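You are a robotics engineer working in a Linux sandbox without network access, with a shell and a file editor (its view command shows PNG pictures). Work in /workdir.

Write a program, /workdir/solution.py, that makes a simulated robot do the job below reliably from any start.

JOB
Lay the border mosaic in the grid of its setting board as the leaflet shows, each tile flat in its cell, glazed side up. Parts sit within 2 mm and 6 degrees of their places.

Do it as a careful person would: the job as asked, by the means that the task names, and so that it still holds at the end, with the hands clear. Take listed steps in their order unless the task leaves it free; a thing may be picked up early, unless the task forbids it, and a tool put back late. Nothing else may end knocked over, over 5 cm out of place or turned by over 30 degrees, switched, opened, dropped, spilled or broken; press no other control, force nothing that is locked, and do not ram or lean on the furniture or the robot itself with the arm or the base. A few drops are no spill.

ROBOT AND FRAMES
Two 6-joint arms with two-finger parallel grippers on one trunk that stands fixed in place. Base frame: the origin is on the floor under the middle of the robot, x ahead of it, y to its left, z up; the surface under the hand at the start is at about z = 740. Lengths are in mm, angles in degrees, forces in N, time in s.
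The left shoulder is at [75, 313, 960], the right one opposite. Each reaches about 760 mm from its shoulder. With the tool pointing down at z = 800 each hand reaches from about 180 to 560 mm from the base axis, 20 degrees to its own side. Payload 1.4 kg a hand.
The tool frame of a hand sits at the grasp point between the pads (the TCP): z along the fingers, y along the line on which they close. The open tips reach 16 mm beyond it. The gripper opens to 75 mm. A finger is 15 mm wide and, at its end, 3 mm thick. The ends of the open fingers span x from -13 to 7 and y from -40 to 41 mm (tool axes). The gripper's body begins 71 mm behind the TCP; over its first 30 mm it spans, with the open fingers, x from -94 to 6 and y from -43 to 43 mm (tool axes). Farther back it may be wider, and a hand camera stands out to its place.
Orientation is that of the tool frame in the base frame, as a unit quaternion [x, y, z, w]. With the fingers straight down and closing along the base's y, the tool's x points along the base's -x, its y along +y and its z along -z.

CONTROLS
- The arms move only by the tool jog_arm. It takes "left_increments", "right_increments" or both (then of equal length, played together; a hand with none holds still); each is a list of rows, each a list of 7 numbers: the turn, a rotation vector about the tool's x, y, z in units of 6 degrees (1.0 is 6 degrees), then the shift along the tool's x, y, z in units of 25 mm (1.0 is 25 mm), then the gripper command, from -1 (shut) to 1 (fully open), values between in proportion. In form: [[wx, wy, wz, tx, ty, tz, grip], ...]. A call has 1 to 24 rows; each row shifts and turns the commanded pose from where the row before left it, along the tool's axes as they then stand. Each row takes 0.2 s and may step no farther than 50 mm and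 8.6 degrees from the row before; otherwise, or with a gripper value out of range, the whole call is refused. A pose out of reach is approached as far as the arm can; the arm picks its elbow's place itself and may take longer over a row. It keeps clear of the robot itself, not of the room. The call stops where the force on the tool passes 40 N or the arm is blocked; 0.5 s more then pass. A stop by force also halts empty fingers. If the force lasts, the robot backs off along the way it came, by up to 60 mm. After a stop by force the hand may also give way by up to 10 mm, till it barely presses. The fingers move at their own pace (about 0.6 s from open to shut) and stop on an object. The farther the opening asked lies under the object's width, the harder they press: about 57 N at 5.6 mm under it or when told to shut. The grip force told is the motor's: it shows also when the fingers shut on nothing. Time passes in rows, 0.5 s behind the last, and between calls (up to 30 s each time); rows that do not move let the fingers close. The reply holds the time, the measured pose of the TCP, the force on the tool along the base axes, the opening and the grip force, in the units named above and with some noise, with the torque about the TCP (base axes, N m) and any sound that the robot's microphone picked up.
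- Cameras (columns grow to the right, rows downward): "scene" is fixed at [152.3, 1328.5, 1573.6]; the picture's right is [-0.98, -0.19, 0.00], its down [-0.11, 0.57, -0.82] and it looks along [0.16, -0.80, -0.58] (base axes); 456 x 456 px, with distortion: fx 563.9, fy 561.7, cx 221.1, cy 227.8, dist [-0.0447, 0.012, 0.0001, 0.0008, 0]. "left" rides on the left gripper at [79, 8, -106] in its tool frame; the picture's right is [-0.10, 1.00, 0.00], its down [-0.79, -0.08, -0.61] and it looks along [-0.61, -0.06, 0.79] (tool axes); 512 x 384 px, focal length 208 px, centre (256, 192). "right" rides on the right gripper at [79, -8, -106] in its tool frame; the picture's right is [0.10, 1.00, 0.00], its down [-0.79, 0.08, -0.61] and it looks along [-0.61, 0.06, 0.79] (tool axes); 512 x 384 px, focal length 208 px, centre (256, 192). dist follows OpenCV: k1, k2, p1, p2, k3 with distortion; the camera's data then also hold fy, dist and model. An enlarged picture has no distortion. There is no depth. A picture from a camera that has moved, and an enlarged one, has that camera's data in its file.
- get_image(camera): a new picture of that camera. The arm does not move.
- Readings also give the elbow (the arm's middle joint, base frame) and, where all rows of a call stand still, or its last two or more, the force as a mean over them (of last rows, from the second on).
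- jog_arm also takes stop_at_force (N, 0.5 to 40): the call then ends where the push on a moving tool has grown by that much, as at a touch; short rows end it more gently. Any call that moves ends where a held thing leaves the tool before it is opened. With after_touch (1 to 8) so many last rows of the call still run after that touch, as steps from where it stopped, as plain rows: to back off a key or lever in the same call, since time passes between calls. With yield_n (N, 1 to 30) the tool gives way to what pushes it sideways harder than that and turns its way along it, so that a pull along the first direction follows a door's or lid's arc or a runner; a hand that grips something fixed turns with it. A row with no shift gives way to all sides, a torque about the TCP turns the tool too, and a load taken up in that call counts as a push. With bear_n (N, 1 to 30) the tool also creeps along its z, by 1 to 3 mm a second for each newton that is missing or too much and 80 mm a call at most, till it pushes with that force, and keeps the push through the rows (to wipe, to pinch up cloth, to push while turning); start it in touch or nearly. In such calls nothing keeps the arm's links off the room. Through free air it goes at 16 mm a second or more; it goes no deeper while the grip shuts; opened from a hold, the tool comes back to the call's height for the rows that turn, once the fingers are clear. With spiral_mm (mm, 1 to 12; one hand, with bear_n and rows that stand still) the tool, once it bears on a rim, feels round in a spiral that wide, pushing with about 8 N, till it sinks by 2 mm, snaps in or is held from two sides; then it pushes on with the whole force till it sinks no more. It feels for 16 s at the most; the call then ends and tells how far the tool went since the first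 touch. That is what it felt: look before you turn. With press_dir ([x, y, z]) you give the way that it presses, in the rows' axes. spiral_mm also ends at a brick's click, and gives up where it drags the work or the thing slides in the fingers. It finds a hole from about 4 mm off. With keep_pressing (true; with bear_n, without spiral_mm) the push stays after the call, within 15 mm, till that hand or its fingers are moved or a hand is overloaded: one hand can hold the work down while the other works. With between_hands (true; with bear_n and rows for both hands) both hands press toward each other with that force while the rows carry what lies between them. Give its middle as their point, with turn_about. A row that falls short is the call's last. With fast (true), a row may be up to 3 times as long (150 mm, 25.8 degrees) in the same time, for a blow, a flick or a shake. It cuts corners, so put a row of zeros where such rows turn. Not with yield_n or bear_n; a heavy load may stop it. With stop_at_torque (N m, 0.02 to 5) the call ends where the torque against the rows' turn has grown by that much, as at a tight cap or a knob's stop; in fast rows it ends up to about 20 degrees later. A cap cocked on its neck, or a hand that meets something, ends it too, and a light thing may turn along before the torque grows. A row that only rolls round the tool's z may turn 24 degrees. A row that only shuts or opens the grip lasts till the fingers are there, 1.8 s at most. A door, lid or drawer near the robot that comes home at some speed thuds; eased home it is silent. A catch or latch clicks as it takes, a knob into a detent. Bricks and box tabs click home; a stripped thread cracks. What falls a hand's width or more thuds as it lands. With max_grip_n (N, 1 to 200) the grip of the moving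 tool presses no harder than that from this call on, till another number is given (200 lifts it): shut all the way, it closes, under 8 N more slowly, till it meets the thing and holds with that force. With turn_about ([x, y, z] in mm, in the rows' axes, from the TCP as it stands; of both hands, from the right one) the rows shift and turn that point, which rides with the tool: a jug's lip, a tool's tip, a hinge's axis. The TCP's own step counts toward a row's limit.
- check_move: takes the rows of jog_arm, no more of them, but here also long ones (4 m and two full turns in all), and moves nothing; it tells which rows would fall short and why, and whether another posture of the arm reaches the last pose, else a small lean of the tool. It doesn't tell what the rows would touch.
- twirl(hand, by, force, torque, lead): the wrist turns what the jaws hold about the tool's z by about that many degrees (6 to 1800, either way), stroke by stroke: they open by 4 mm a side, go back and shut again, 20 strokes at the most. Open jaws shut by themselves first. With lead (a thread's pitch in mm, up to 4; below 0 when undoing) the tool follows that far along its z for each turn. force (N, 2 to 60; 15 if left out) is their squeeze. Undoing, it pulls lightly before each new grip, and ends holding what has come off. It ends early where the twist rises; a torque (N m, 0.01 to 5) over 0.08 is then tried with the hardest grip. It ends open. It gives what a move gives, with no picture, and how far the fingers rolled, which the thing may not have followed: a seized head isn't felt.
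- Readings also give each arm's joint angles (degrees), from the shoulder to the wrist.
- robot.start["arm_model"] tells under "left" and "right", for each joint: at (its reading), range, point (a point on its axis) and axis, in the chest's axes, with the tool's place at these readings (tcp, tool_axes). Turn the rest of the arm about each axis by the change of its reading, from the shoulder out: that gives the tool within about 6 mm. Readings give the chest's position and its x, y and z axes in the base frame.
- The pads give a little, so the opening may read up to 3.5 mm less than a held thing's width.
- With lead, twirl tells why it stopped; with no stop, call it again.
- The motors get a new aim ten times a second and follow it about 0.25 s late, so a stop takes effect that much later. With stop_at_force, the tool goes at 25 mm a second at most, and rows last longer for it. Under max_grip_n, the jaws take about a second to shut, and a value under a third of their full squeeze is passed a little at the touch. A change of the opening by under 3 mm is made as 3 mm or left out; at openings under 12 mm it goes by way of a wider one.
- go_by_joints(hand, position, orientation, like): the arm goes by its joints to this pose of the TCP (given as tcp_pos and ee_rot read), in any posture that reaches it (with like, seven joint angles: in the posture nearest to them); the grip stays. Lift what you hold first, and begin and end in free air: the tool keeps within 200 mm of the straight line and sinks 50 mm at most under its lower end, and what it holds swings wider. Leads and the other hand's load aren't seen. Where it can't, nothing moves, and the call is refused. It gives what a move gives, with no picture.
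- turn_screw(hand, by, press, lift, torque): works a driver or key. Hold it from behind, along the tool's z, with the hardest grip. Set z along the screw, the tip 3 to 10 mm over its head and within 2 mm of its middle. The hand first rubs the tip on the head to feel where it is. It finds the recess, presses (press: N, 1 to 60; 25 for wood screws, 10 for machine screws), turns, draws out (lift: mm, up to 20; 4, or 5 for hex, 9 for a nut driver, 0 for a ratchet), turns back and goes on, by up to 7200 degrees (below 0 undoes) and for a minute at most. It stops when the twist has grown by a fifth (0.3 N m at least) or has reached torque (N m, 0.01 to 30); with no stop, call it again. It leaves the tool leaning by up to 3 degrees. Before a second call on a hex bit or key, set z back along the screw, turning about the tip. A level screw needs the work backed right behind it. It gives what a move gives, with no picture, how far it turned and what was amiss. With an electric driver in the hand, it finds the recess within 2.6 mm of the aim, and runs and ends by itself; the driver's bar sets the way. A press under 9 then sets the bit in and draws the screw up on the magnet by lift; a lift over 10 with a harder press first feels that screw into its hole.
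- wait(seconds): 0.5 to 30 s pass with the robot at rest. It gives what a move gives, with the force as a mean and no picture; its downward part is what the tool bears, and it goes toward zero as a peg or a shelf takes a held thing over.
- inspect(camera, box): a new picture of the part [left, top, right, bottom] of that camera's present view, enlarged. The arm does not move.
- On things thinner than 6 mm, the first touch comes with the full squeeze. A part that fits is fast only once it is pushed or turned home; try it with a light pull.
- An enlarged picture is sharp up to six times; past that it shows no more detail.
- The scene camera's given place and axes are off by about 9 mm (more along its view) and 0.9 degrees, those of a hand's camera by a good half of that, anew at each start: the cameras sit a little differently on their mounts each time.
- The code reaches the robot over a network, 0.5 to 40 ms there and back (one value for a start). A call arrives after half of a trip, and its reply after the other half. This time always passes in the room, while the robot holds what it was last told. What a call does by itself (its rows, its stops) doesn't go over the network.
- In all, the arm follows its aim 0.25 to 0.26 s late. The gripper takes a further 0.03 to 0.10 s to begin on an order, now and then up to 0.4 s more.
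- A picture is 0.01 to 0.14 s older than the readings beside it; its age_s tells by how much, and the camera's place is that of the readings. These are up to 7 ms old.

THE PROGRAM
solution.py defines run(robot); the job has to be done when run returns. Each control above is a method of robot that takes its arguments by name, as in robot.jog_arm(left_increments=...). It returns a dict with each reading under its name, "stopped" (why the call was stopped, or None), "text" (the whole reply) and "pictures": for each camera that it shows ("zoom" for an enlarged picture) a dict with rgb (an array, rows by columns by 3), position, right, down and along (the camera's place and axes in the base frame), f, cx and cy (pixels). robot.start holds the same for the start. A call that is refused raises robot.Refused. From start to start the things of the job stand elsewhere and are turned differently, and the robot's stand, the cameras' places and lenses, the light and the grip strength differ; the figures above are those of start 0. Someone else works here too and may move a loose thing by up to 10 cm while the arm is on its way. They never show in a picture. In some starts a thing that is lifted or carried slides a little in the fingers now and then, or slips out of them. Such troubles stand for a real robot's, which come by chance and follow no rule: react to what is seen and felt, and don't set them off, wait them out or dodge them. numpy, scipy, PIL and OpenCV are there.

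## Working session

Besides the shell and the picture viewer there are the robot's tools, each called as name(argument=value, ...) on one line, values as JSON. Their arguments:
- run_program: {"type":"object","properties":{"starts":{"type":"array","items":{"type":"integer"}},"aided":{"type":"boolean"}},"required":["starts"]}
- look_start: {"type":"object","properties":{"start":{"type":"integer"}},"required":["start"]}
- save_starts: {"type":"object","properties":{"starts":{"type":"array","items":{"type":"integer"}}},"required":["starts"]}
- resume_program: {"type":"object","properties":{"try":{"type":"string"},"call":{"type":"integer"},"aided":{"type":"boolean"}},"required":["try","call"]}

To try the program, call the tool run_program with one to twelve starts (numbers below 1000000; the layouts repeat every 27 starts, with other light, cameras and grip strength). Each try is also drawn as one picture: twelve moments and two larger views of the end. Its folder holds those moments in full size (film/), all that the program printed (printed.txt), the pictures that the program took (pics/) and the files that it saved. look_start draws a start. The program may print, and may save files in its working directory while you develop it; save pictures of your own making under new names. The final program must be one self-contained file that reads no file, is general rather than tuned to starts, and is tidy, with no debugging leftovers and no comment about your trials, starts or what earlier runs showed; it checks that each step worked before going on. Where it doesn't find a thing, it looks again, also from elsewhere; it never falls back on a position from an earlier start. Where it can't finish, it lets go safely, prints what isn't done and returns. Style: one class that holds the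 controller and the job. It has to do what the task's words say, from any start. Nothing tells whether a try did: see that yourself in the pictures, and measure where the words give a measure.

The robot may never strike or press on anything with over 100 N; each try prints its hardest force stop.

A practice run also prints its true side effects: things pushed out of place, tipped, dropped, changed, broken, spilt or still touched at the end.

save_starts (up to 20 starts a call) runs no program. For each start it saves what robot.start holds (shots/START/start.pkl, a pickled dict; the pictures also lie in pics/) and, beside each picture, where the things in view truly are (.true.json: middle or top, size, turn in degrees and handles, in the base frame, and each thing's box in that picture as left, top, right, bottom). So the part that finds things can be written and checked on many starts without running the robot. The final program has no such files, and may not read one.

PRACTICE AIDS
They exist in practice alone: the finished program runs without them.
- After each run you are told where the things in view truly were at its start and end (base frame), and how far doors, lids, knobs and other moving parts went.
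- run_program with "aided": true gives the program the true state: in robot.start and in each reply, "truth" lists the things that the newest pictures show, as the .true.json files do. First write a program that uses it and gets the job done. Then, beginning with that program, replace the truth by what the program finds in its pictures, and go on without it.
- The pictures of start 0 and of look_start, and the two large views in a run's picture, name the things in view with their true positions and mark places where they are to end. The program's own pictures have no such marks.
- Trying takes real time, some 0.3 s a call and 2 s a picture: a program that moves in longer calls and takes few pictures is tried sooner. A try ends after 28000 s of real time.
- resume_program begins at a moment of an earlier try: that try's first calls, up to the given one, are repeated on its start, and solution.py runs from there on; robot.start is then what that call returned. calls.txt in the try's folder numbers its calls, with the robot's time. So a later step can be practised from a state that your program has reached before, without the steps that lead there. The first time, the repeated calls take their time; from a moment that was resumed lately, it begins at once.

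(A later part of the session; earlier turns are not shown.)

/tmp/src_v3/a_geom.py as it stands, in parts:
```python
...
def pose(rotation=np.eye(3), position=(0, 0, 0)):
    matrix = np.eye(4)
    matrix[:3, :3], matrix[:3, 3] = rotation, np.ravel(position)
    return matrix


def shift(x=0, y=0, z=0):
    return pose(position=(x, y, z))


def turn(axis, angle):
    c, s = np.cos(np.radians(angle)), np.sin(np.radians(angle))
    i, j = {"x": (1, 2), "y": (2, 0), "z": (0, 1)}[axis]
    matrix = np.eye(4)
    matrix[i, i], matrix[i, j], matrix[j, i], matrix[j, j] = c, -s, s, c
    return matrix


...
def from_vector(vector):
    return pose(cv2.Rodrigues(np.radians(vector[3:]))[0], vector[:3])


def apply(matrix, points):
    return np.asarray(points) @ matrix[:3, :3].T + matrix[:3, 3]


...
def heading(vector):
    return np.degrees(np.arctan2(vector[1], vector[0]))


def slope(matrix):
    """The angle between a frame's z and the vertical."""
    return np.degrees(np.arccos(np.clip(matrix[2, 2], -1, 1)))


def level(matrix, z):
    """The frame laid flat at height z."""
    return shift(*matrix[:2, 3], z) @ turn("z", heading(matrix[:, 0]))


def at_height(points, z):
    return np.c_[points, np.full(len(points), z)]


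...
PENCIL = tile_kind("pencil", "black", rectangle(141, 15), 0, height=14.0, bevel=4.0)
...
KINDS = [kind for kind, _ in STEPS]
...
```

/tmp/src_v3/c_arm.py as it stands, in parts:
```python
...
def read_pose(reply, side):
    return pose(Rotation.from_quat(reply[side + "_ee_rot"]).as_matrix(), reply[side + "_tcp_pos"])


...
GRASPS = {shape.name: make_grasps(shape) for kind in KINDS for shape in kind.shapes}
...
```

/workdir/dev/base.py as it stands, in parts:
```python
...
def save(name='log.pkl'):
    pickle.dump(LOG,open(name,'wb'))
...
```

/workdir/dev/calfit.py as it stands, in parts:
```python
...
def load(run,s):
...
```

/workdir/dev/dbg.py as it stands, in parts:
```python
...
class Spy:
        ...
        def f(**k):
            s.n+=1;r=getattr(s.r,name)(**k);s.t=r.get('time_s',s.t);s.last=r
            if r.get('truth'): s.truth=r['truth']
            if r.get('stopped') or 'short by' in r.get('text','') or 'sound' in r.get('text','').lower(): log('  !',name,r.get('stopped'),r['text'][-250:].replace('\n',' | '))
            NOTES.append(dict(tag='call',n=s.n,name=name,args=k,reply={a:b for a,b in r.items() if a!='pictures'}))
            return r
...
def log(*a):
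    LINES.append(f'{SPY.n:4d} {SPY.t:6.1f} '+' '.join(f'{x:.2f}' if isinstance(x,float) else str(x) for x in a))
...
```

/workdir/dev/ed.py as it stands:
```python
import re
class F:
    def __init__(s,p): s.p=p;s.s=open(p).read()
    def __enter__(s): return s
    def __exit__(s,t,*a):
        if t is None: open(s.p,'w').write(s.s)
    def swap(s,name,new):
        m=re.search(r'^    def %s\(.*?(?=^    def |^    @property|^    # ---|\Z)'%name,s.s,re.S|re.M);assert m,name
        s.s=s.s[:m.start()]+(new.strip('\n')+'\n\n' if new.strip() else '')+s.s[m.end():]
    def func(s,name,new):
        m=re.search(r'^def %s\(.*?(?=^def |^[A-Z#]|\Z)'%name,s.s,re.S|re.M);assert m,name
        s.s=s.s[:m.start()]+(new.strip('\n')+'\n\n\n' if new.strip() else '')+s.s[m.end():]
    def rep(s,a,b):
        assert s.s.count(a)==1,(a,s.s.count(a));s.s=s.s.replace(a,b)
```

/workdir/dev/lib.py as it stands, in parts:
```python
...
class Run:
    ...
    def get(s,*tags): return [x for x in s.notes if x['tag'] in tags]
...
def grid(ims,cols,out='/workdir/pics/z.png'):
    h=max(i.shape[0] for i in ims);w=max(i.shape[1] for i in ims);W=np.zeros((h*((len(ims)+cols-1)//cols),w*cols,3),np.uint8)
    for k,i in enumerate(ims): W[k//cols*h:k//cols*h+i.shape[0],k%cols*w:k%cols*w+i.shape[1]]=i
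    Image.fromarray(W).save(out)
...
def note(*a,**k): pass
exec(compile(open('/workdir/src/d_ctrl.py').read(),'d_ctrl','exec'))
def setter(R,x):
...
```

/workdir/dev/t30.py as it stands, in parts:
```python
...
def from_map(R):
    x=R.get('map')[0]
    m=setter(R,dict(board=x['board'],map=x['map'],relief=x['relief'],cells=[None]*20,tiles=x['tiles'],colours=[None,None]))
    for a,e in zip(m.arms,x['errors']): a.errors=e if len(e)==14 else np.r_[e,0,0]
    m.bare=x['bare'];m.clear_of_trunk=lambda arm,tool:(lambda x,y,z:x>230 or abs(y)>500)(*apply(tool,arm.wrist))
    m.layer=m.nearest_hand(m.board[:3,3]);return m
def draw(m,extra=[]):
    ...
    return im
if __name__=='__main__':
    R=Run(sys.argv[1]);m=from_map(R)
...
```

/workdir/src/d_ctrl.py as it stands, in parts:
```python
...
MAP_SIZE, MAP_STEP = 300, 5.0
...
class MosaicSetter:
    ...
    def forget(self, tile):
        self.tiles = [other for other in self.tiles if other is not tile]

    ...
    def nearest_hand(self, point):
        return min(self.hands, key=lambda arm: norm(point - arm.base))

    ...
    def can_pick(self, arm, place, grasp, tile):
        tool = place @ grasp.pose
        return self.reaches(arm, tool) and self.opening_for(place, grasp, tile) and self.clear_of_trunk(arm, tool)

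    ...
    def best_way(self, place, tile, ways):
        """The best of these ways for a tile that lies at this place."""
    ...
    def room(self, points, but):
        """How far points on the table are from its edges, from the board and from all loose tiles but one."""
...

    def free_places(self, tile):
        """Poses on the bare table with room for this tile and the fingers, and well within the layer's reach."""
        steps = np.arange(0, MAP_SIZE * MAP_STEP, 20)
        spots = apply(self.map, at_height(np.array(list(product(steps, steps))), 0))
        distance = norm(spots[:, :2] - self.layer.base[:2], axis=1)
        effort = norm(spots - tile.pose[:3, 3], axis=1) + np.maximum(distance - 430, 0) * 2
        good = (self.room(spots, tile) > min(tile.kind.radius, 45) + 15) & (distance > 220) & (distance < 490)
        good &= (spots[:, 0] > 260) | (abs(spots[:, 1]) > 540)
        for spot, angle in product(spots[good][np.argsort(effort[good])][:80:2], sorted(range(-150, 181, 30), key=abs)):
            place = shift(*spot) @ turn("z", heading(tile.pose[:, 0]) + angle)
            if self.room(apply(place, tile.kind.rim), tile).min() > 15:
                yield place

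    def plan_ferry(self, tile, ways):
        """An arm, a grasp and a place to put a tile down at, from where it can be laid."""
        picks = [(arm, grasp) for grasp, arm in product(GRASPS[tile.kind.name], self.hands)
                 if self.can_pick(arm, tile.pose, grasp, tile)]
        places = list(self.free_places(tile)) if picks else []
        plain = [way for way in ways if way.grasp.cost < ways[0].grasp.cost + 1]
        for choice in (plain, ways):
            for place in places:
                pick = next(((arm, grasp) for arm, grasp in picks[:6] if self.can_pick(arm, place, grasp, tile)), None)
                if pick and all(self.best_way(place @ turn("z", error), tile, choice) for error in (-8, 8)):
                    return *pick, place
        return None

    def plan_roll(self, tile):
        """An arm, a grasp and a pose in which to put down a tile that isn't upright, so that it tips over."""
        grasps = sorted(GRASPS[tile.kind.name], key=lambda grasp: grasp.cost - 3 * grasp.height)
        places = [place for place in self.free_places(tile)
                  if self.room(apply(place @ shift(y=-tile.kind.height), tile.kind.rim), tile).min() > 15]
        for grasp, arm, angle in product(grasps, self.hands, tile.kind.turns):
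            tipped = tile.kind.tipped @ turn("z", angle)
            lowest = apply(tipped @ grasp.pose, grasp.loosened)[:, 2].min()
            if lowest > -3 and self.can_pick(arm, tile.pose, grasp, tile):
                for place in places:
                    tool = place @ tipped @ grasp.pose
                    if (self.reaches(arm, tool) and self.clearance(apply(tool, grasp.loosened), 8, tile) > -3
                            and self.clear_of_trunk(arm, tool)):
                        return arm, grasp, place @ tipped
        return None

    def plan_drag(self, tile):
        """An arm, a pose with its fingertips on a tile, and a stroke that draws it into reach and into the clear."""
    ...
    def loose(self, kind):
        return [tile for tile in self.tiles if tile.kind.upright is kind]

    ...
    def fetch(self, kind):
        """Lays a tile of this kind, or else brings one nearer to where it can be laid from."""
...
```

```bash
cd /workdir; cat > /tmp/q.py <<'EOF'
import glob,pickle,numpy as np
np.set_printoptions(precision=1,suppress=True,linewidth=200)
for d in sorted(glob.glob('/workdir/runs/*')):
    try: N=pickle.load(open(d+'/notes.pkl','rb'))['notes']
    except Exception as e: continue
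    M=[x for x in N if x['tag']=='map']
    if M: x=M[0];print(d.split('/')[-1],list(x.keys())[2:],len(x['tiles']),x['board'][:3,3],np.degrees(np.arctan2(x['board'][1,0],x['board'][0,0])).round())
EOF
python3 /tmp/q.py
```

```text
011_start0 ['bare', 'relief', 'map', 'board', 'tiles', 'errors'] 21 [368.5 253.2 761.1] -90.0
011_start9 ['bare', 'relief', 'map', 'board', 'tiles', 'errors'] 17 [348.2 164.7 765.2] -87.0
012_start0 ['bare', 'relief', 'map', 'board', 'tiles', 'errors'] 20 [368.9 254.5 760.4] -90.0
012_start4 ['bare', 'relief', 'map', 'board', 'tiles', 'errors'] 20 [354.5  96.7 761.7] -90.0
015_start4 ['bare', 'relief', 'map', 'board', 'tiles', 'errors'] 20 [354.   96.1 761.8] -91.0
016_start1 ['bare', 'relief', 'map', 'board', 'tiles', 'errors'] 20 [416.2 153.5 762.1] -89.0
016_start12 ['bare', 'relief', 'map', 'board', 'tiles', 'errors'] 20 [473.1 154.  760. ] -90.0
016_start2 ['bare', 'relief', 'map', 'board', 'tiles', 'errors'] 20 [346.8 209.2 763.7] -88.0
016_start3 ['bare', 'relief', 'map', 'board', 'tiles', 'errors'] 20 [401.6 146.5 763.6] -90.0
016_start5 ['bare', 'relief', 'map', 'board', 'tiles', 'errors'] 20 [337.4 257.2 763.4] -88.0
017_start10 ['bare', 'relief', 'map', 'board', 'tiles', 'errors'] 19 [149.6 499.1 762.5] -46.0
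017_start11 ['bare', 'relief', 'map', 'board', 'tiles', 'errors'] 20 [404.1 157.4 763.9] -88.0
017_start13 ['bare', 'relief', 'map', 'board', 'tiles', 'errors'] 20 [413.5 201.6 761.8] -90.0
017_start6 ['bare', 'relief', 'map', 'board', 'tiles', 'errors'] 20 [361.4 247.2 763.1] -90.0
017_start7 ['bare', 'relief', 'map', 'board', 'tiles', 'errors'] 20 [360.1 203.1 762.7] -89.0
017_start8 ['bare', 'relief', 'map', 'board', 'tiles', 'errors'] 20 [403.9 246.8 762.5] -90.0
019_start10 ['bare', 'relief', 'map', 'board', 'tiles', 'errors'] 19 [149.8 499.5 762.7] -46.0
019_start4 ['bare', 'relief', 'map', 'board', 'tiles', 'errors'] 19 [353.9  95.7 761.9] -91.0
021_start10 ['bare', 'relief', 'map', 'board', 'tiles', 'errors'] 19 [149.2 499.  760.9] -46.0
022_start10 ['bare', 'relief', 'map', 'board', 'tiles', 'errors'] 19 [147.1 500.1 763.3] -46.0
023_start12 ['bare', 'relief', 'map', 'board', 'tiles', 'errors'] 20 [471.5 152.9 760. ] -90.0
023_start4 ['bare', 'relief', 'map', 'board', 'tiles', 'errors'] 19 [352.7  94.3 764.6] -91.0
```

```bash
cd /workdir; cat > /tmp/q.py <<'EOF'
exec(open('/workdir/dev/lib.py').read())
D=[]
for d in sorted(glob.glob('/workdir/runs/02[0-9]*')+glob.glob('/workdir/runs/019*')):
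    try: R=Run(d.split('/')[-1])
    except Exception as e: continue
    last=R.start
    for x in R.get('call'):
        if x['name']=='check_move':
            k=list(x['args'])[0];side=k.split('_')[0];T=read_pose(last,side)
            for r in x['args'][k]: T=T@from_vector(np.r_[np.array(r[3:6])*25,np.array(r[:3])*6])
            w=apply(T,R.arms[side].wrist);D.append((*w,*T[:3,3],'body' not in x['reply']['text']))
        elif 'left_tcp_pos' in x['reply']: last=x['reply']
D=np.array(D,float);np.save('/tmp/trunk.npy',D);print(len(D),D[:,6].mean())
for lo in range(0,300,15):
    s=(D[:,0]>=lo)&(D[:,0]<lo+15)&(abs(D[:,1])<450)&(D[:,5]<800)
    t=(D[:,0]>=lo)&(D[:,0]<lo+15)&(abs(D[:,1])>=450)&(D[:,5]<800)
    print(lo,s.sum(),D[s,6].mean().round(2) if s.any() else '',t.sum(),D[t,6].mean().round(2) if t.any() else '')
EOF
python3 /tmp/q.py
```

```text
1004 0.850597609561753
0 0  0 
15 0  0 
30 0  2 0.5
45 0  4 0.5
60 0  0 
75 0  2 1.0
90 0  2 1.0
105 0  9 1.0
120 0  4 1.0
135 0  3 1.0
150 0  6 0.83
165 0  8 0.12
180 0  1 1.0
195 1 1.0 8 1.0
210 4 0.25 47 0.02
225 49 0.27 16 1.0
240 115 0.64 1 1.0
255 39 0.82 20 1.0
270 20 0.85 16 1.0
285 15 1.0 29 1.0
```

```bash
cd /workdir; cat > dev/sim.py <<'EOF'
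exec(open('/workdir/dev/t30.py').read().split("if __name__")[0])
import copy
RUNS={0:'012_start0',1:'016_start1',2:'016_start2',3:'016_start3',4:'015_start4',5:'016_start5',6:'017_start6',7:'017_start7',8:'017_start8',9:'011_start9',10:'022_start10',11:'017_start11',12:'023_start12',13:'017_start13'}
def trunk(arm,tool):
    x,y,z=apply(tool,arm.wrist);return x>252 or abs(y)>520 or tool[2,3]>850
def simulate(name,seed,verbose=False):
    R=Run(name);m=from_map(R);m.clear_of_trunk=trunk;rng=np.random.default_rng(seed);ev=[]
    if seed:
        m.board=shift(*rng.normal(0,6,2))@m.board@turn('z',rng.normal(0,1.5))
        small=[t for t in m.tiles if t.kind is not PENCIL];ks=[t.kind for t in small];rng.shuffle(ks)
        for t,k in zip(small,ks): t.kind=k
        for t in m.tiles:
            for _ in range(30):
                p=shift(*rng.normal(0,25,2))@t.pose@turn('z',rng.uniform(0,360))
                if m.room(apply(p,t.kind.rim),t).min()>8: t.pose=p;break
    start=[(t.kind,t.pose.copy(),(255,255,255)) for t in m.tiles];held=[None]
    noise=lambda s,a:shift(*rng.normal(0,s,2))@turn('z',rng.normal(0,a))
    m.look_from=lambda *a:False;m.survey=lambda e:None
    def pick(arm,tile,g): m.forget(tile);held[0]=tile;ev.append(f'{arm.side[0]}{g.lean}')
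    def put_down(arm,place): m.tiles.append(Record(kind=held[0].kind,pose=level(place,m.table_z)@noise(2,1.5),range=np.inf));ev.append('F')
    def lay(tile,way): m.forget(tile);way.cell.tile=way.target;way.cell.seated=True;ev.append(f'L{way.grasp.lean}/{way.grasp.height:.0f}');ev.append('|')
    def drag(tile):
        m.failed_picks.append(tile.pose[:3,3]);arm,tool,stroke=m.plan_drag(tile);tile.pose=shift(*stroke*rng.uniform(.9,1.15))@tile.pose@noise(2,3);ev.append(f'D{arm.side[0]}{180-slope(tool):.0f}')
    m.pick,m.put_down,m.lay,m.drag=pick,put_down,lay,drag
    bad=[];t0=time.process_time()
    for kind in KINDS:
        cells=[c for c in m.cells if c.kind is kind];n=0
        while m.loose(kind) and any(c.tile is None for c in cells):
            n+=1
            if n>5*len(cells)+4: bad.append((kind.name,[t.pose[:2,3].round() for t in m.loose(kind)]));break
            try: m.checked={};m.fetch(kind)
            except Trouble as e: ev.append('!'+str(e))
    print(name,seed,'BAD' if bad else 'ok',bad or '','F',ev.count('F'),'D',sum(e[0]=='D' for e in ev),'lean>0',sum(e[0]=='L' and not e.startswith('L0') for e in ev),'lean>20',sum(e[0]=='L' and abs(int(e[1:].split('/')[0]))>20 for e in ev),'cpu',round(time.process_time()-t0),flush=True)
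    if verbose: print(' '.join(ev));grid([draw(m,start)],1)
    return m
if __name__=='__main__':
    ns=[int(a) for a in sys.argv[1].split(',')] if sys.argv[1]!='all' else list(RUNS)
    for seed in eval(sys.argv[2]):
        for n in ns: simulate(RUNS[n],seed,len(sys.argv)>3)
EOF
export OMP_NUM_THREADS=1 OPENBLAS_NUM_THREADS=1; (timeout 550 python3 dev/sim.py 0,1,2,3,4,5,6 [0] > /tmp/a.txt 2>&1 &  timeout 550 python3 dev/sim.py 7,8,9,10,11,12,13 [0] > /tmp/b.txt 2>&1; wait); cat /tmp/a.txt /tmp/b.txt
```

```text
012_start0 0 ok  F 3 D 1 lean>0 8 lean>20 0 cpu 10
016_start1 0 ok  F 9 D 1 lean>0 3 lean>20 0 cpu 13
016_start2 0 ok  F 3 D 2 lean>0 5 lean>20 0 cpu 16
016_start3 0 ok  F 6 D 3 lean>0 5 lean>20 0 cpu 12
015_start4 0 ok  F 7 D 5 lean>0 5 lean>20 0 cpu 16
016_start5 0 ok  F 3 D 18 lean>0 7 lean>20 0 cpu 44
017_start6 0 ok  F 5 D 1 lean>0 4 lean>20 0 cpu 11
017_start7 0 ok  F 7 D 0 lean>0 2 lean>20 0 cpu 12
017_start8 0 ok  F 5 D 2 lean>0 5 lean>20 0 cpu 12
011_start9 0 ok  F 6 D 1 lean>0 5 lean>20 0 cpu 11
022_start10 0 ok  F 7 D 0 lean>0 4 lean>20 0 cpu 12
017_start11 0 BAD [('lozenge', [array([ 473., -231.])])] F 1 D 23 lean>0 8 lean>20 0 cpu 47
023_start12 0 BAD [('pencil', [array([ 508., -261.])])] F 7 D 24 lean>0 5 lean>20 4 cpu 37
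017_start13 0 ok  F 8 D 2 lean>0 1 lean>20 0 cpu 14
```

```bash
cd /workdir; cat > /tmp/p.py <<'EOF'
exec(open('dev/ed.py').read())
with F('src/d_ctrl.py') as f:
    f.swap('free_places','''    def free_places(self, tile, arms, gap=15):
        """Poses on the bare table with a gap round this tile; those that these arms reach easily come first."""
        steps = np.arange(0, MAP_SIZE * MAP_STEP, 10)
        spots = apply(self.map, at_height(np.array(list(product(steps, steps))), 0))
        distances = np.array([norm(spots[:, :2] - arm.base[:2], axis=1) for arm in arms])
        effort = norm(spots - tile.pose[:3, 3], axis=1) / 4 + np.maximum(abs(distances - 340) - 80, 0).sum(0)
        good = (self.room(spots, tile) > 15 + gap) & (abs(distances - 420) < 200).all(0)
        good &= (spots[:, 0] > 260) | (abs(spots[:, 1]) > 540)
        spots, places = spots[good][np.argsort(effort[good])], []
        while len(spots) and len(places) < 500:
            options = (shift(*spots[0]) @ turn("z", heading(tile.pose[:, 0]) + angle)
                       for angle in sorted(range(-150, 181, 30), key=abs))
            places += [place for place in options if self.room(apply(place, tile.kind.rim), tile).min() > gap]
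            spots = spots[norm(spots - spots[0], axis=1) > 18]
        return places
''')
    f.swap('plan_ferry','''    def plan_ferry(self, tile, ways):
        """An arm, a grasp and a place to put a tile down at, from where it can be laid or at least taken over."""
        def serves(place, choice):
            if choice:
                return self.best_way(place, tile, choice)
            return any(self.can_pick(self.layer, place, grasp, tile) for grasp in grasps)

        grasps = GRASPS[tile.kind.name]
        picks = [(arm, grasp) for grasp, arm in product(grasps, self.hands)
                 if self.can_pick(arm, tile.pose, grasp, tile)]
        plain = [way for way in ways if way.grasp.cost < ways[0].grasp.cost + 1]
        wishes = [(15, plain), (15, ways), (8, ways)] + [(8, None)] * (not serves(tile.pose, None))
        for (gap, choice), arm in product(wishes, sorted(self.hands, key=lambda arm: arm is not self.layer)):
            holds = [grasp for hand, grasp in picks if hand is arm]
            for place in self.free_places(tile, [arm, self.layer], gap) if holds else ():
                grasp = next((grasp for grasp in holds if self.can_pick(arm, place, grasp, tile)), None)
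                if grasp and all(serves(place @ turn("z", error), choice) for error in (-8, 8)):
                    return arm, grasp, place
        return None
''')
    f.rep("for place in self.free_places(tile)\n","for place in self.free_places(tile, [self.nearest_hand(tile.pose[:3, 3])])\n")
EOF
python3 /tmp/p.py; export OMP_NUM_THREADS=1 OPENBLAS_NUM_THREADS=1; (timeout 550 python3 dev/sim.py 0,1,2,3,4,5,6 [0] > /tmp/a.txt 2>&1 &  timeout 550 python3 dev/sim.py 7,8,9,10,11,12,13 [0] > /tmp/b.txt 2>&1; wait); cat /tmp/a.txt /tmp/b.txt; python3 dev/sim.py 5 [0] v
```

```text
012_start0 0 ok  F 3 D 1 lean>0 8 lean>20 0 cpu 12
016_start1 0 ok  F 9 D 1 lean>0 3 lean>20 0 cpu 17
016_start2 0 ok  F 5 D 0 lean>0 4 lean>20 0 cpu 28
016_start3 0 ok  F 6 D 3 lean>0 5 lean>20 0 cpu 14
015_start4 0 ok  F 8 D 2 lean>0 4 lean>20 0 cpu 15
016_start5 0 ok  F 5 D 1 lean>0 5 lean>20 0 cpu 40
017_start6 0 ok  F 5 D 1 lean>0 4 lean>20 0 cpu 14
017_start7 0 ok  F 7 D 0 lean>0 2 lean>20 0 cpu 13
017_start8 0 ok  F 5 D 2 lean>0 5 lean>20 0 cpu 14
011_start9 0 ok  F 6 D 1 lean>0 6 lean>20 0 cpu 21
022_start10 0 ok  F 7 D 0 lean>0 4 lean>20 0 cpu 17
017_start11 0 ok  F 6 D 1 lean>0 4 lean>20 0 cpu 48
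023_start12 0 ok  F 8 D 5 lean>0 5 lean>20 4 cpu 20
017_start13 0 ok  F 8 D 2 lean>0 1 lean>20 0 cpu 18
016_start5 0 ok  F 5 D 1 lean>0 5 lean>20 0 cpu 36
L0/4 | l30 F L0/4 | L0/4 | L0/4 | l30 F L0/4 | r10 F L0/4 | L0/6 | L0/6 | L0/6 | Dl20 L-20/6 | L0/4 | l30 F L0/4 | L0/4 | L20/4 | L-10/6 | r30 F L0/4 | L0/6 | L0/6 | L-10/6 | L20/6 |
```

View /workdir/pics/z.png

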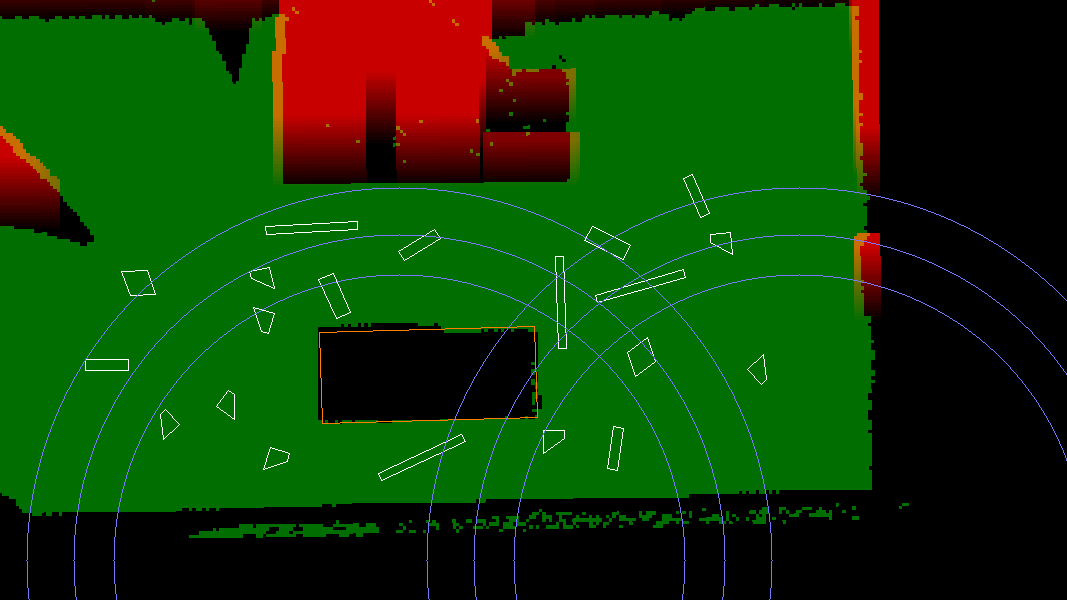

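```bash
cd /workdir; export OMP_NUM_THREADS=1 OPENBLAS_NUM_THREADS=1; nohup python3 dev/sim.py all 'range(1,5)' > /tmp/sim1.txt 2>&1 &
cd /workdir; cat dev/t16.py dev/t17.py; python3 dev/t16.py 023_start12 1220 1237 1265
```

```text
exec(open('dev/lib.py').read())
R=Run(sys.argv[1]);ns=[int(a) for a in sys.argv[2:]]
ims=[]
for x in R.get('examine'):
    if x['n'] in ns:
        for d in x['views']:
            v=R.view(d);im=bright(v.rgb,1.25);draw_tile(im,v,K[x['kind']],inv(v.eye)@x['fit'],1.25);ims.append(label(im,x['n']))
grid(ims,2)
exec(open('dev/lib.py').read())
R=Run(sys.argv[1]);ns=[int(a) for a in sys.argv[2:]]
ims=[]
for x in R.get('register','load','locate'):
    if x['n'] in ns:
        v=R.view(x);k=1.25;im=bright(v.rgb,k)
        if x['tag']=='register':
            for p in project(v,apply(x['ribs'],RIB_POINTS[x['visible']]))*k: cv2.circle(im,(int(p[0]),int(p[1])),1,(0,255,255),-1)
        elif x['tag']=='load': draw_tile(im,v,K[x['kind']],inv(true_mount(v.arm))@x['fit'],k)
        else: draw_tile(im,v,K[x['kind']],inv(v.eye)@x['fit'],k)
        ims.append(label(im,f"{x['tag']} {x['n']}"))
grid(ims,2)
```

View /workdir/pics/z.png

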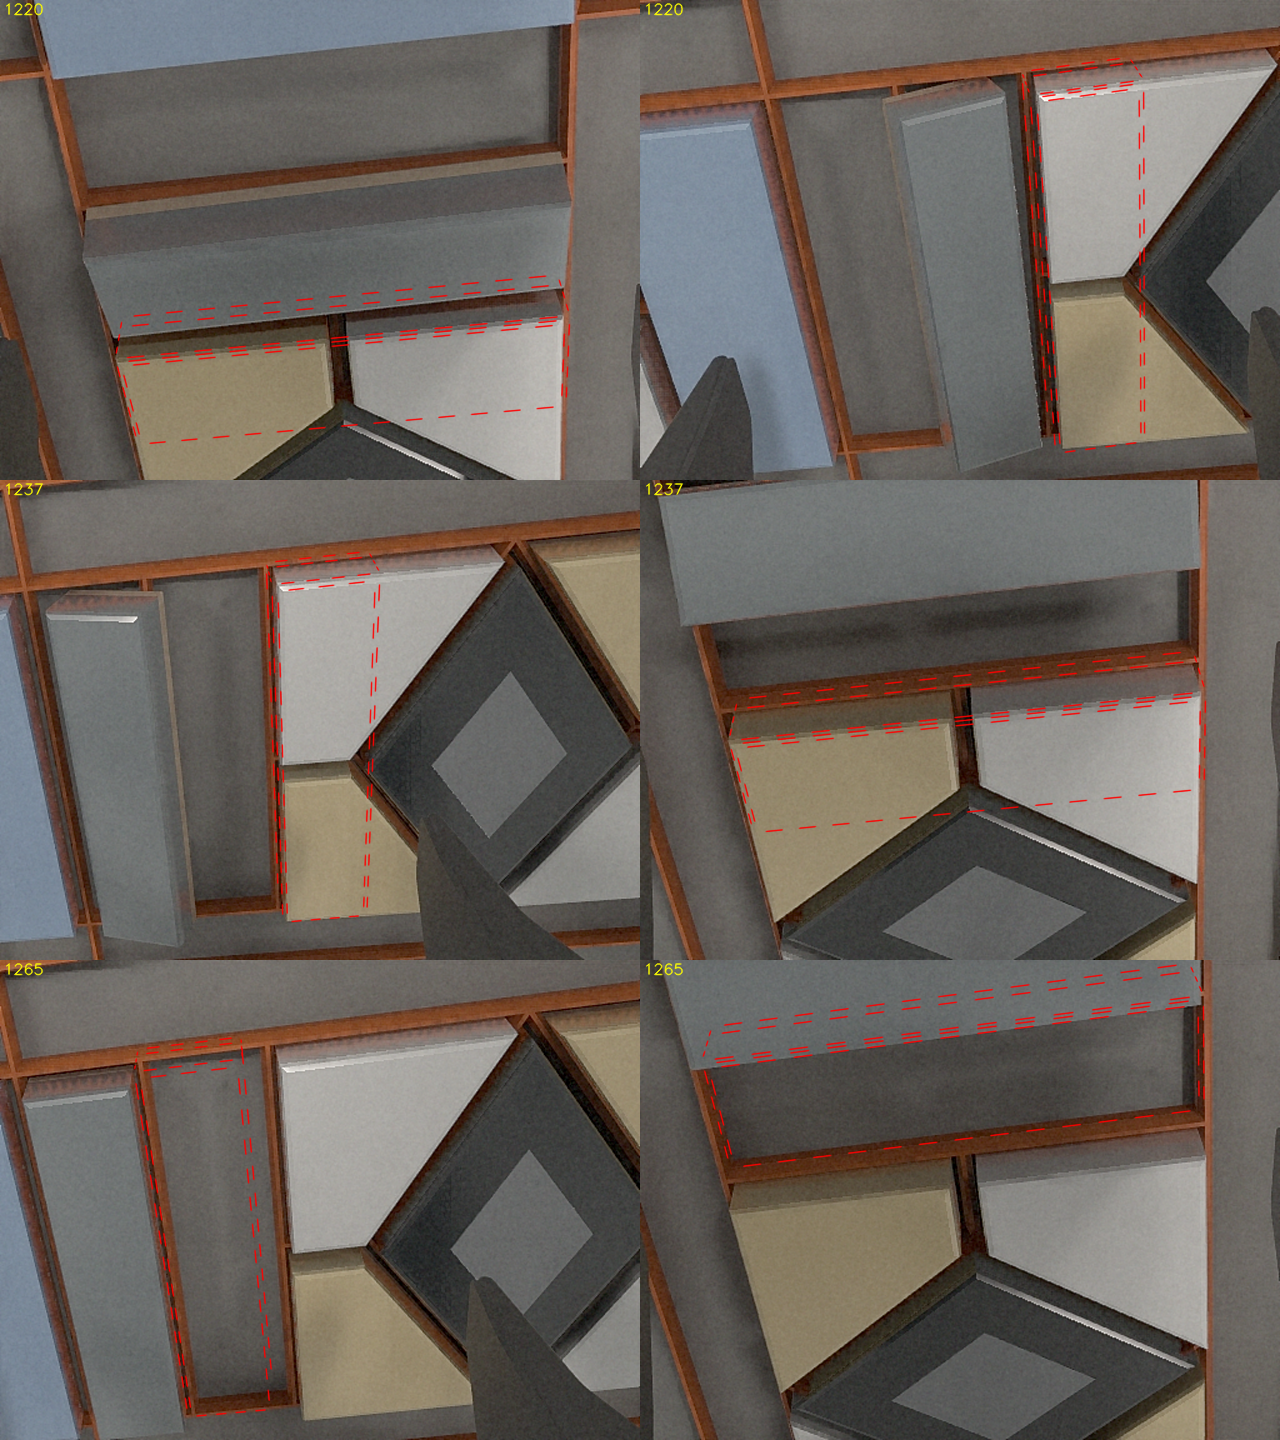

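```bash
cd /workdir; python3 dev/t17.py 023_start12 1098 1109 1123 1148
```

```text
(no output)
```

View /workdir/pics/z.png

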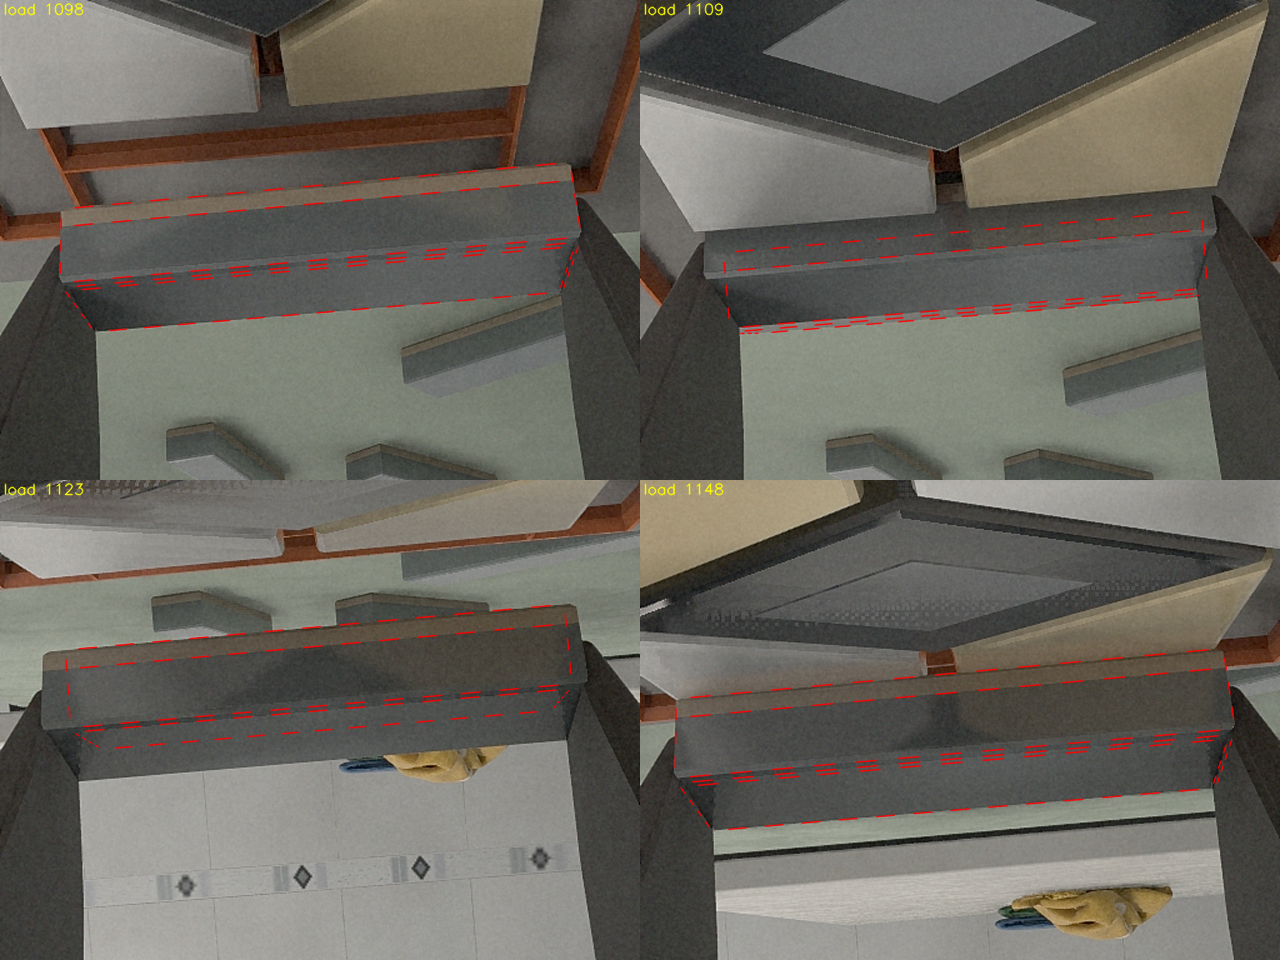

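```bash
cd /workdir; grep "load .*True" runs/0[12]*/log.txt | cut -c1-130; cat > /tmp/q.py <<'EOF'
import re,glob,numpy as np
for f in sorted(glob.glob('/workdir/runs/02[0-9]*/log.txt')+glob.glob('/workdir/runs/019*/log.txt')):
    print(f);rel=None
    for l in open(f):
        if ' TILE ' in l: tile=l.split('TILE')[1].strip();tile=tile[:tile.index('[')]+tile[tile.index(']')+1:]
        if 'RELEASE' in l: rel=l.split('RELEASE')[1].strip()
        if 'LAID' in l and rel:
            v=[float(a) for a in re.findall(r'-?\d+\.\d*',l.split('LAID')[1])]
            if max(v[6:10])>1.6 or abs(v[0])>1.6: print('  MISS',l[:5],tile,rel,v[:6])
            else: print('  ok  ',l[:5],tile,rel)
            rel=None
EOF
python3 /tmp/q.py; cat /tmp/sim1.txt
```

```text
runs/021_start10/log.txt: 327  336.0    load [-1.9  -0.38  2.4 ] [-0.01 -2.23 -0.37] 0.53 True
runs/022_start10/log.txt: 781  739.7    load [ 1.63  0.49 -3.9 ] [-0.29 -5.72  0.09] 0.61 True
runs/022_start10/log.txt: 947  895.6    load [ 0.43 -0.02 -3.87] [-0.11 -1.64  0.14] 0.42 True
runs/022_start10/log.txt: 957  901.9    load [ 1.49  0.   -3.98] [-0.17 -0.77 -0.09] 0.59 True
runs/022_start10/log.txt:1139 1100.2    load [-3.08  0.17  0.4 ] [-1.01 -0.39  0.12] 0.58 True
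runs/022_start10/log.txt:1175 1135.8    load [-7.91  0.18 -1.21] [-0.97  0.28 -0.1 ] 0.55 True
runs/022_start10/log.txt:1229 1184.6    load [-2.48  0.24  0.81] [-1.51  0.41 -0.  ] 0.56 True
runs/022_start10/log.txt:1317 1262.2    load [ 2.57  0.25 -5.13] [-0.72  3.51 -0.06] 0.37 True
runs/023_start12/log.txt: 627  726.4    load [-0.62  0.03 -0.14] [ 0.37 -2.12 -0.02] 0.60 True
runs/023_start12/log.txt:1039 1162.2    load [-0.74 -0.05 -0.86] [ 0.55 -6.48  0.32] 0.46 True
runs/023_start12/log.txt:1050 1169.2    load [-2.28  1.    5.04] [0.03 2.39 0.05] 0.55 True
runs/023_start12/log.txt:1109 1232.0    load [-6.38  0.19  3.96] [-0.27 20.59 -0.11] 0.54 True
runs/023_start12/log.txt:1123 1242.3    load [2.84 0.21 6.43] [-0.09 -5.91 -0.08] 0.56 True
runs/023_start12/log.txt:1148 1260.0    load [  3.66  -0.36 -10.64] [ -0.11 -14.64   0.02] 0.65 True
runs/023_start4/log.txt: 538  718.5    load [-3.86  0.59  3.34] [ 0.34 -1.5  -0.24] 0.63 True
/workdir/runs/019_start10/log.txt
  ok    128  lozenge  moved [-0.37 -2.62] (3.5, 0, 36) 0 [-0.2  -0.21  5.25 -0.11  1.21 -0.13]
/workdir/runs/019_start4/log.txt
  ok    156  lozenge  moved [ 1.21 -0.83] (3.5, 0, 36) 2 [ 0.07 -0.12  5.78 -0.38 -0.2  -0.06]
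  ok    213  lozenge  moved [-1.29 -1.56] (3.5, 0, 36) 0 [ 0.11 -0.38  5.43 -0.08  0.21  0.01]
  MISS  324  white corner  moved [-1.38  3.09] (3.5, 0, 30) 3 [-0.3  -0.2   6.68 -0.03  1.57  0.44] [-3.15, 1.14, 1.91, 5.44, 7.61, -0.9]
  ok    383  white corner  moved [-4.82 -1.25] (3.5, 10, 30) 1 [ 0.06 -0.2   6.06  0.16 -0.49  0.19]
  ok    505  white corner  moved [-1.31  3.69] (3.5, 0, 30) 9 [ 0.56 -0.13  5.88 -0.14 -0.07 -0.13]
  ok    620  white corner  moved [-1.98  0.66] (3.5, 0, 30) 3 [-0.34  0.18  5.61  0.05 -0.04  0.  ]
  ok    670  yellow corner  moved [0.28 2.32] (3.5, 10, 30) 1 [-0.23 -0.11  5.96 -0.55 -0.55  0.3 ]
  ok    724  yellow corner  moved [1.95 2.9 ] (3.5, 10, 30) 0 [-0.19  0.35  6.12 -0.07  0.41  0.13]
  ok    857  yellow corner  moved [ 1.42 -0.8 ] (6.5, 0, 30) 8 [-0.64 -0.34  4.8   0.24 -0.61  0.08]
  ok    951  yellow corner  moved [-0.5  1.4] (6.5, 0, 30) 2 [-0.25 -0.3   6.19  0.12  0.14 -0.21]
  MISS 1075  wide bar  moved [-1.91  1.47] (3.5, 0, 64) 9 [-0.59  0.03  5.08  0.    0.04  0.11] [-1.98, -0.36, 1.03, -0.06, 8.67, 0.07]
  ok   1165  wide bar  moved [2.05 1.1 ] (3.5, 0, 64) 2 [ 0.08  0.21  5.91 -0.2   0.1  -0.28]
  ok   1221  narrow bar  moved [4.57 2.39] (3.5, 0, 16) 2 [-0.25  0.05  5.15 -0.12 -0.06  0.37]
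  ok   1288  narrow bar  moved [-1.83  4.75] (3.5, 0, 64) 2 [-0.03  0.26  5.32  0.    0.53 -0.02]
  MISS 1376  narrow bar  moved [-5.23  0.63] (6.5, 0, 16) 4 [-0.14 -0.1   8.5  -0.16 -0.14  0.13] [-1.17, 0.73, 1.53, 0.97, -2.49, -0.09]
  ok   1539  narrow bar  moved [0.72 2.52] (3.5, 0, 64) 11 [ 0.29  0.08  5.38 -0.21 -0.45  0.28]
  ok   1577  pencil  moved [ 0.94 -2.27] (6.5, 0, 12) 0 [ 0.15 -0.29  6.85 -1.1  -0.03  0.12]
  MISS 1714  pencil  moved [-0.45  3.96] (6.5, -20, 12) 10 [0.48 0.36 6.23 0.32 0.47 0.  ] [-3.42, 2.29, 2.89, 24.47, 0.24, 0.43]
  MISS 2050  pencil  moved [3.99 0.68] (6.5, 20, 12) 10 [-0.08  0.22  4.93 -0.03  0.   -0.03] [-2.51, 2.83, -0.42, 8.22, -0.19, -0.08]
/workdir/runs/020_start0/log.txt
/workdir/runs/020_start10/log.txt
/workdir/runs/021_start0/log.txt
/workdir/runs/021_start10/log.txt
  ok    153  lozenge  (3.5, 0, 36) 1 [ 0.13 -0.36  6.02 -0.32 -0.05 -0.11]
  ok    232  lozenge  (3.5, 0, 36) 1 [ 0.04 -0.8   5.61 -0.24  0.26 -0.08]
  ok    288  white corner  (3.5, 0, 30) 1 [-0.12 -0.37  5.08 -0.25 -0.17  0.14]
  ok    348  white corner  (3.5, 10, 30) 1 [ 0.14 -0.43  5.6  -0.11  0.05  0.01]
  ok    559  white corner  (6.5, 0, 30) 1 [ 0.2   0.56  5.27 -0.1  -0.    0.11]
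  MISS  707  white corner  (3.5, -10, 30) 10 [ 0.95 -0.44  5.46 -0.32 -0.65 -0.05] [1.19, -4.97, 1.86, 9.34, 4.21, 0.99]
/workdir/runs/022_start0/log.txt
  ok    414  lozenge  (3.5, 0, 36) 0 [-0.2  -0.23  5.02  0.5  -0.33  0.36]
  ok    503  lozenge  (3.5, 0, 36) 3 [-0.35  0.08  5.07  0.74 -0.48  0.31]
  ok    560  white corner  (3.5, 0, 30) 2 [0.4  0.07 5.55 0.09 0.05 0.04]
  ok    633  white corner  (3.5, 0, 30) 2 [ 0.39  0.05  5.21 -0.07 -0.09  0.25]
  ok    701  white corner  (3.5, 20, 30) 2 [ 0.28 -0.33  6.5  -0.49 -0.2  -0.04]
/workdir/runs/022_start10/log.txt
  ok    189  lozenge  (3.5, 0, 36) 2 [ 0.14  0.45  5.4  -0.42  0.55 -0.34]
  ok    252  lozenge  (3.5, 0, 36) 0 [0.23 0.29 5.75 0.05 0.22 0.02]
  ok    301  white corner  (3.5, 0, 30) 1 [-0.15  0.32  5.8  -0.1  -0.12 -0.04]
  ok    370  white corner  (3.5, 20, 30) 2 [ 0.25  0.18  5.74 -0.33  0.06 -0.18]
  ok    437  white corner  (3.5, 0, 30) 0 [0.35 0.17 5.07 0.11 0.2  0.26]
  ok    544  white corner  (3.5, -10, 30) 5 [ 0.22 -0.07  5.47  0.1   0.12  0.38]
  ok    584  yellow corner  (3.5, 10, 30) 0 [-0.01 -0.36  6.66 -0.14 -0.04  0.05]
  ok    634  yellow corner  (6.5, 0, 30) 2 [-0.15 -0.26  6.28  0.26  0.24  0.07]
  MISS  713  yellow corner  (3.5, 10, 30) 1 [ 0.09  0.48  6.79 -0.02  0.3   0.35] [2.4, 0.12, 1.92, -0.03, -6.98, 0.93]
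  ok    800  yellow corner  (3.5, -20, 30) 2 [-0.02  0.23 13.13  0.1  -0.8  -0.06]
  ok    836  wide bar  (3.5, 0, 64) 0 [-0.06 -0.21  5.31 -0.2   0.37 -0.38]
  ok    884  wide bar  (3.5, 0, 64) 2 [-0.45 -0.16  5.84  0.07  0.56  0.04]
  ok    927  narrow bar  (3.5, 0, 64) 1 [-0.01 -0.49  5.26 -0.11 -1.24 -0.03]
  MISS  975  narrow bar  (3.5, 0, 16) 1 [ 0.18 -0.04 10.82  1.18  0.07 -0.21] [0.79, -2.25, 1.1, -3.04, -0.61, -0.2]
  ok   1046  narrow bar  (3.5, 0, 64) 0 [-0.39  0.29  4.8   0.02 -0.22 -0.03]
  MISS 1096  narrow bar  (3.5, 0, 64) 1 [-0.42 -0.07  5.88 -0.38 -0.13 -0.1 ] [-2.82, -0.2, 1.41, -0.19, 13.64, 0.48]
  ok   1160  pencil  (6.5, 0, 12) 0 [ 0.07 -0.07  5.36  0.29 -0.06  0.03]
  ok   1212  pencil  (6.5, 0, 12) 2 [-0.6   0.23  8.95 -0.11  0.71 -0.1 ]
  ok   1258  pencil  (6.5, 0, 12) 1 [-0.42  0.52  5.08 -0.25 -0.16  0.02]
  ok   1353  pencil  (6.5, -20, 12) 2 [-0.19  0.14  9.76 -0.29 -0.59  0.1 ]
/workdir/runs/023_start0/log.txt
/workdir/runs/023_start12/log.txt
  ok    184  lozenge  (3.5, 0, 36) 2 [-0.43  0.15  6.08  0.42  0.3   0.24]
  ok    364  lozenge  (3.5, 0, 36) 5 [ 0.55 -0.11  4.97 -0.03 -0.16 -0.02]
  ok    407  white corner  (3.5, 0, 30) 1 [-0.46  0.27  6.3   0.28  0.73 -0.15]
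  ok    444  white corner  (3.5, 0, 30) 0 [ 0.13  0.18  6.57  0.33  0.6  -0.86]
  ok    524  white corner  (6.5, 0, 30) 1 [ 0.2   0.53  6.16 -0.    0.14  0.01]
  ok    593  white corner  (3.5, 0, 30) 1 [0.5  0.37 4.88 0.04 0.04 0.16]
  MISS  659  yellow corner  (6.5, 0, 30) 2 [ 0.19  0.22  4.56  0.34 -0.46  0.01] [2.18, 0.14, 1.77, -0.19, -6.92, 0.39]
  ok    714  yellow corner  (3.5, 10, 30) 1 [-0.59  0.18  7.69  0.07 -0.04 -0.02]
  ok    749  yellow corner  (6.5, 20, 30) 0 [-0.6   0.21  6.27  0.03 -0.81 -0.85]
  ok    852  yellow corner  (6.5, 0, 30) 4 [ 0.41 -0.12  5.18 -0.04  0.24 -0.08]
  MISS  921  wide bar  (3.5, 0, 64) 2 [-0.05  0.1   6.12 -0.17 -0.16  0.32] [1.92, -0.32, 0.87, -0.18, -8.19, -0.76]
  MISS 1068  wide bar  (3.5, 10, 64) 3 [-0.05  0.68  6.37 -0.3  -0.1   0.27] [2.96, -0.16, 1.12, -0.16, -8.51, 0.46]
  MISS 1220  narrow bar  (3.5, 0, 64) 3 [ 0.49  0.35  5.38  0.27  0.01 -0.2 ] [-17.43, -0.45, 0.33, -0.04, -4.14, 0.3]
  ok   1393  narrow bar  (3.5, 0, 64) 0 [-0.03  0.34  5.75  0.15 -0.45  0.3 ]
  MISS 1502  narrow bar  (3.5, 0, 64) 1 [ 0.59 -0.45  5.46 -0.09  0.09  0.08] [3.17, -0.18, 2.11, 0.84, -13.6, -0.76]
  MISS 1642  narrow bar  (3.5, 10, 64) 10 [-0.25  0.99  4.63  0.41  0.33  0.03] [1.93, -0.25, 0.75, 0.79, -14.03, 0.27]
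  MISS 1765  pencil  (6.5, 30, 12) 2 [ 0.09  0.11  6.45  0.15 -0.42  0.02] [-1.91, -0.89, 3.59, 1.5, 1.51, 0.19]
  ok   1928  pencil  (6.5, 0, 12) 3 [-0.65  0.1   6.33  0.83 -0.08  0.33]
/workdir/runs/023_start4/log.txt
  ok    159  lozenge  (3.5, 0, 36) 5 [ 0.49 -0.06  5.22  0.37 -0.22 -0.11]
  MISS  504  lozenge  (3.5, 20, 36) 3 [-0.24  0.38  5.74 -0.13  0.    0.14] [1.45, 1.87, 1.17, 4.03, -5.85, 0.15]
  ok    580  white corner  (3.5, 0, 30) 3 [ 0.03  0.28  5.46  0.02  0.01 -0.03]
  ok    639  white corner  (3.5, 0, 30) 0 [ 0.12  0.3   5.03 -0.18 -0.07  0.04]
  ok    699  white corner  (3.5, 0, 30) 1 [-0.59 -0.33  5.86  0.12 -0.31 -0.15]
012_start0 1 ok  F 2 D 1 lean>0 8 lean>20 0 cpu 9
016_start1 1 ok  F 7 D 3 lean>0 6 lean>20 0 cpu 11
016_start2 1 ok  F 3 D 0 lean>0 9 lean>20 0 cpu 13
016_start3 1 ok  F 6 D 2 lean>0 4 lean>20 0 cpu 13
015_start4 1 BAD [('pencil', [array([209.,  53.])])] F 7 D 0 lean>0 2 lean>20 0 cpu 21
```

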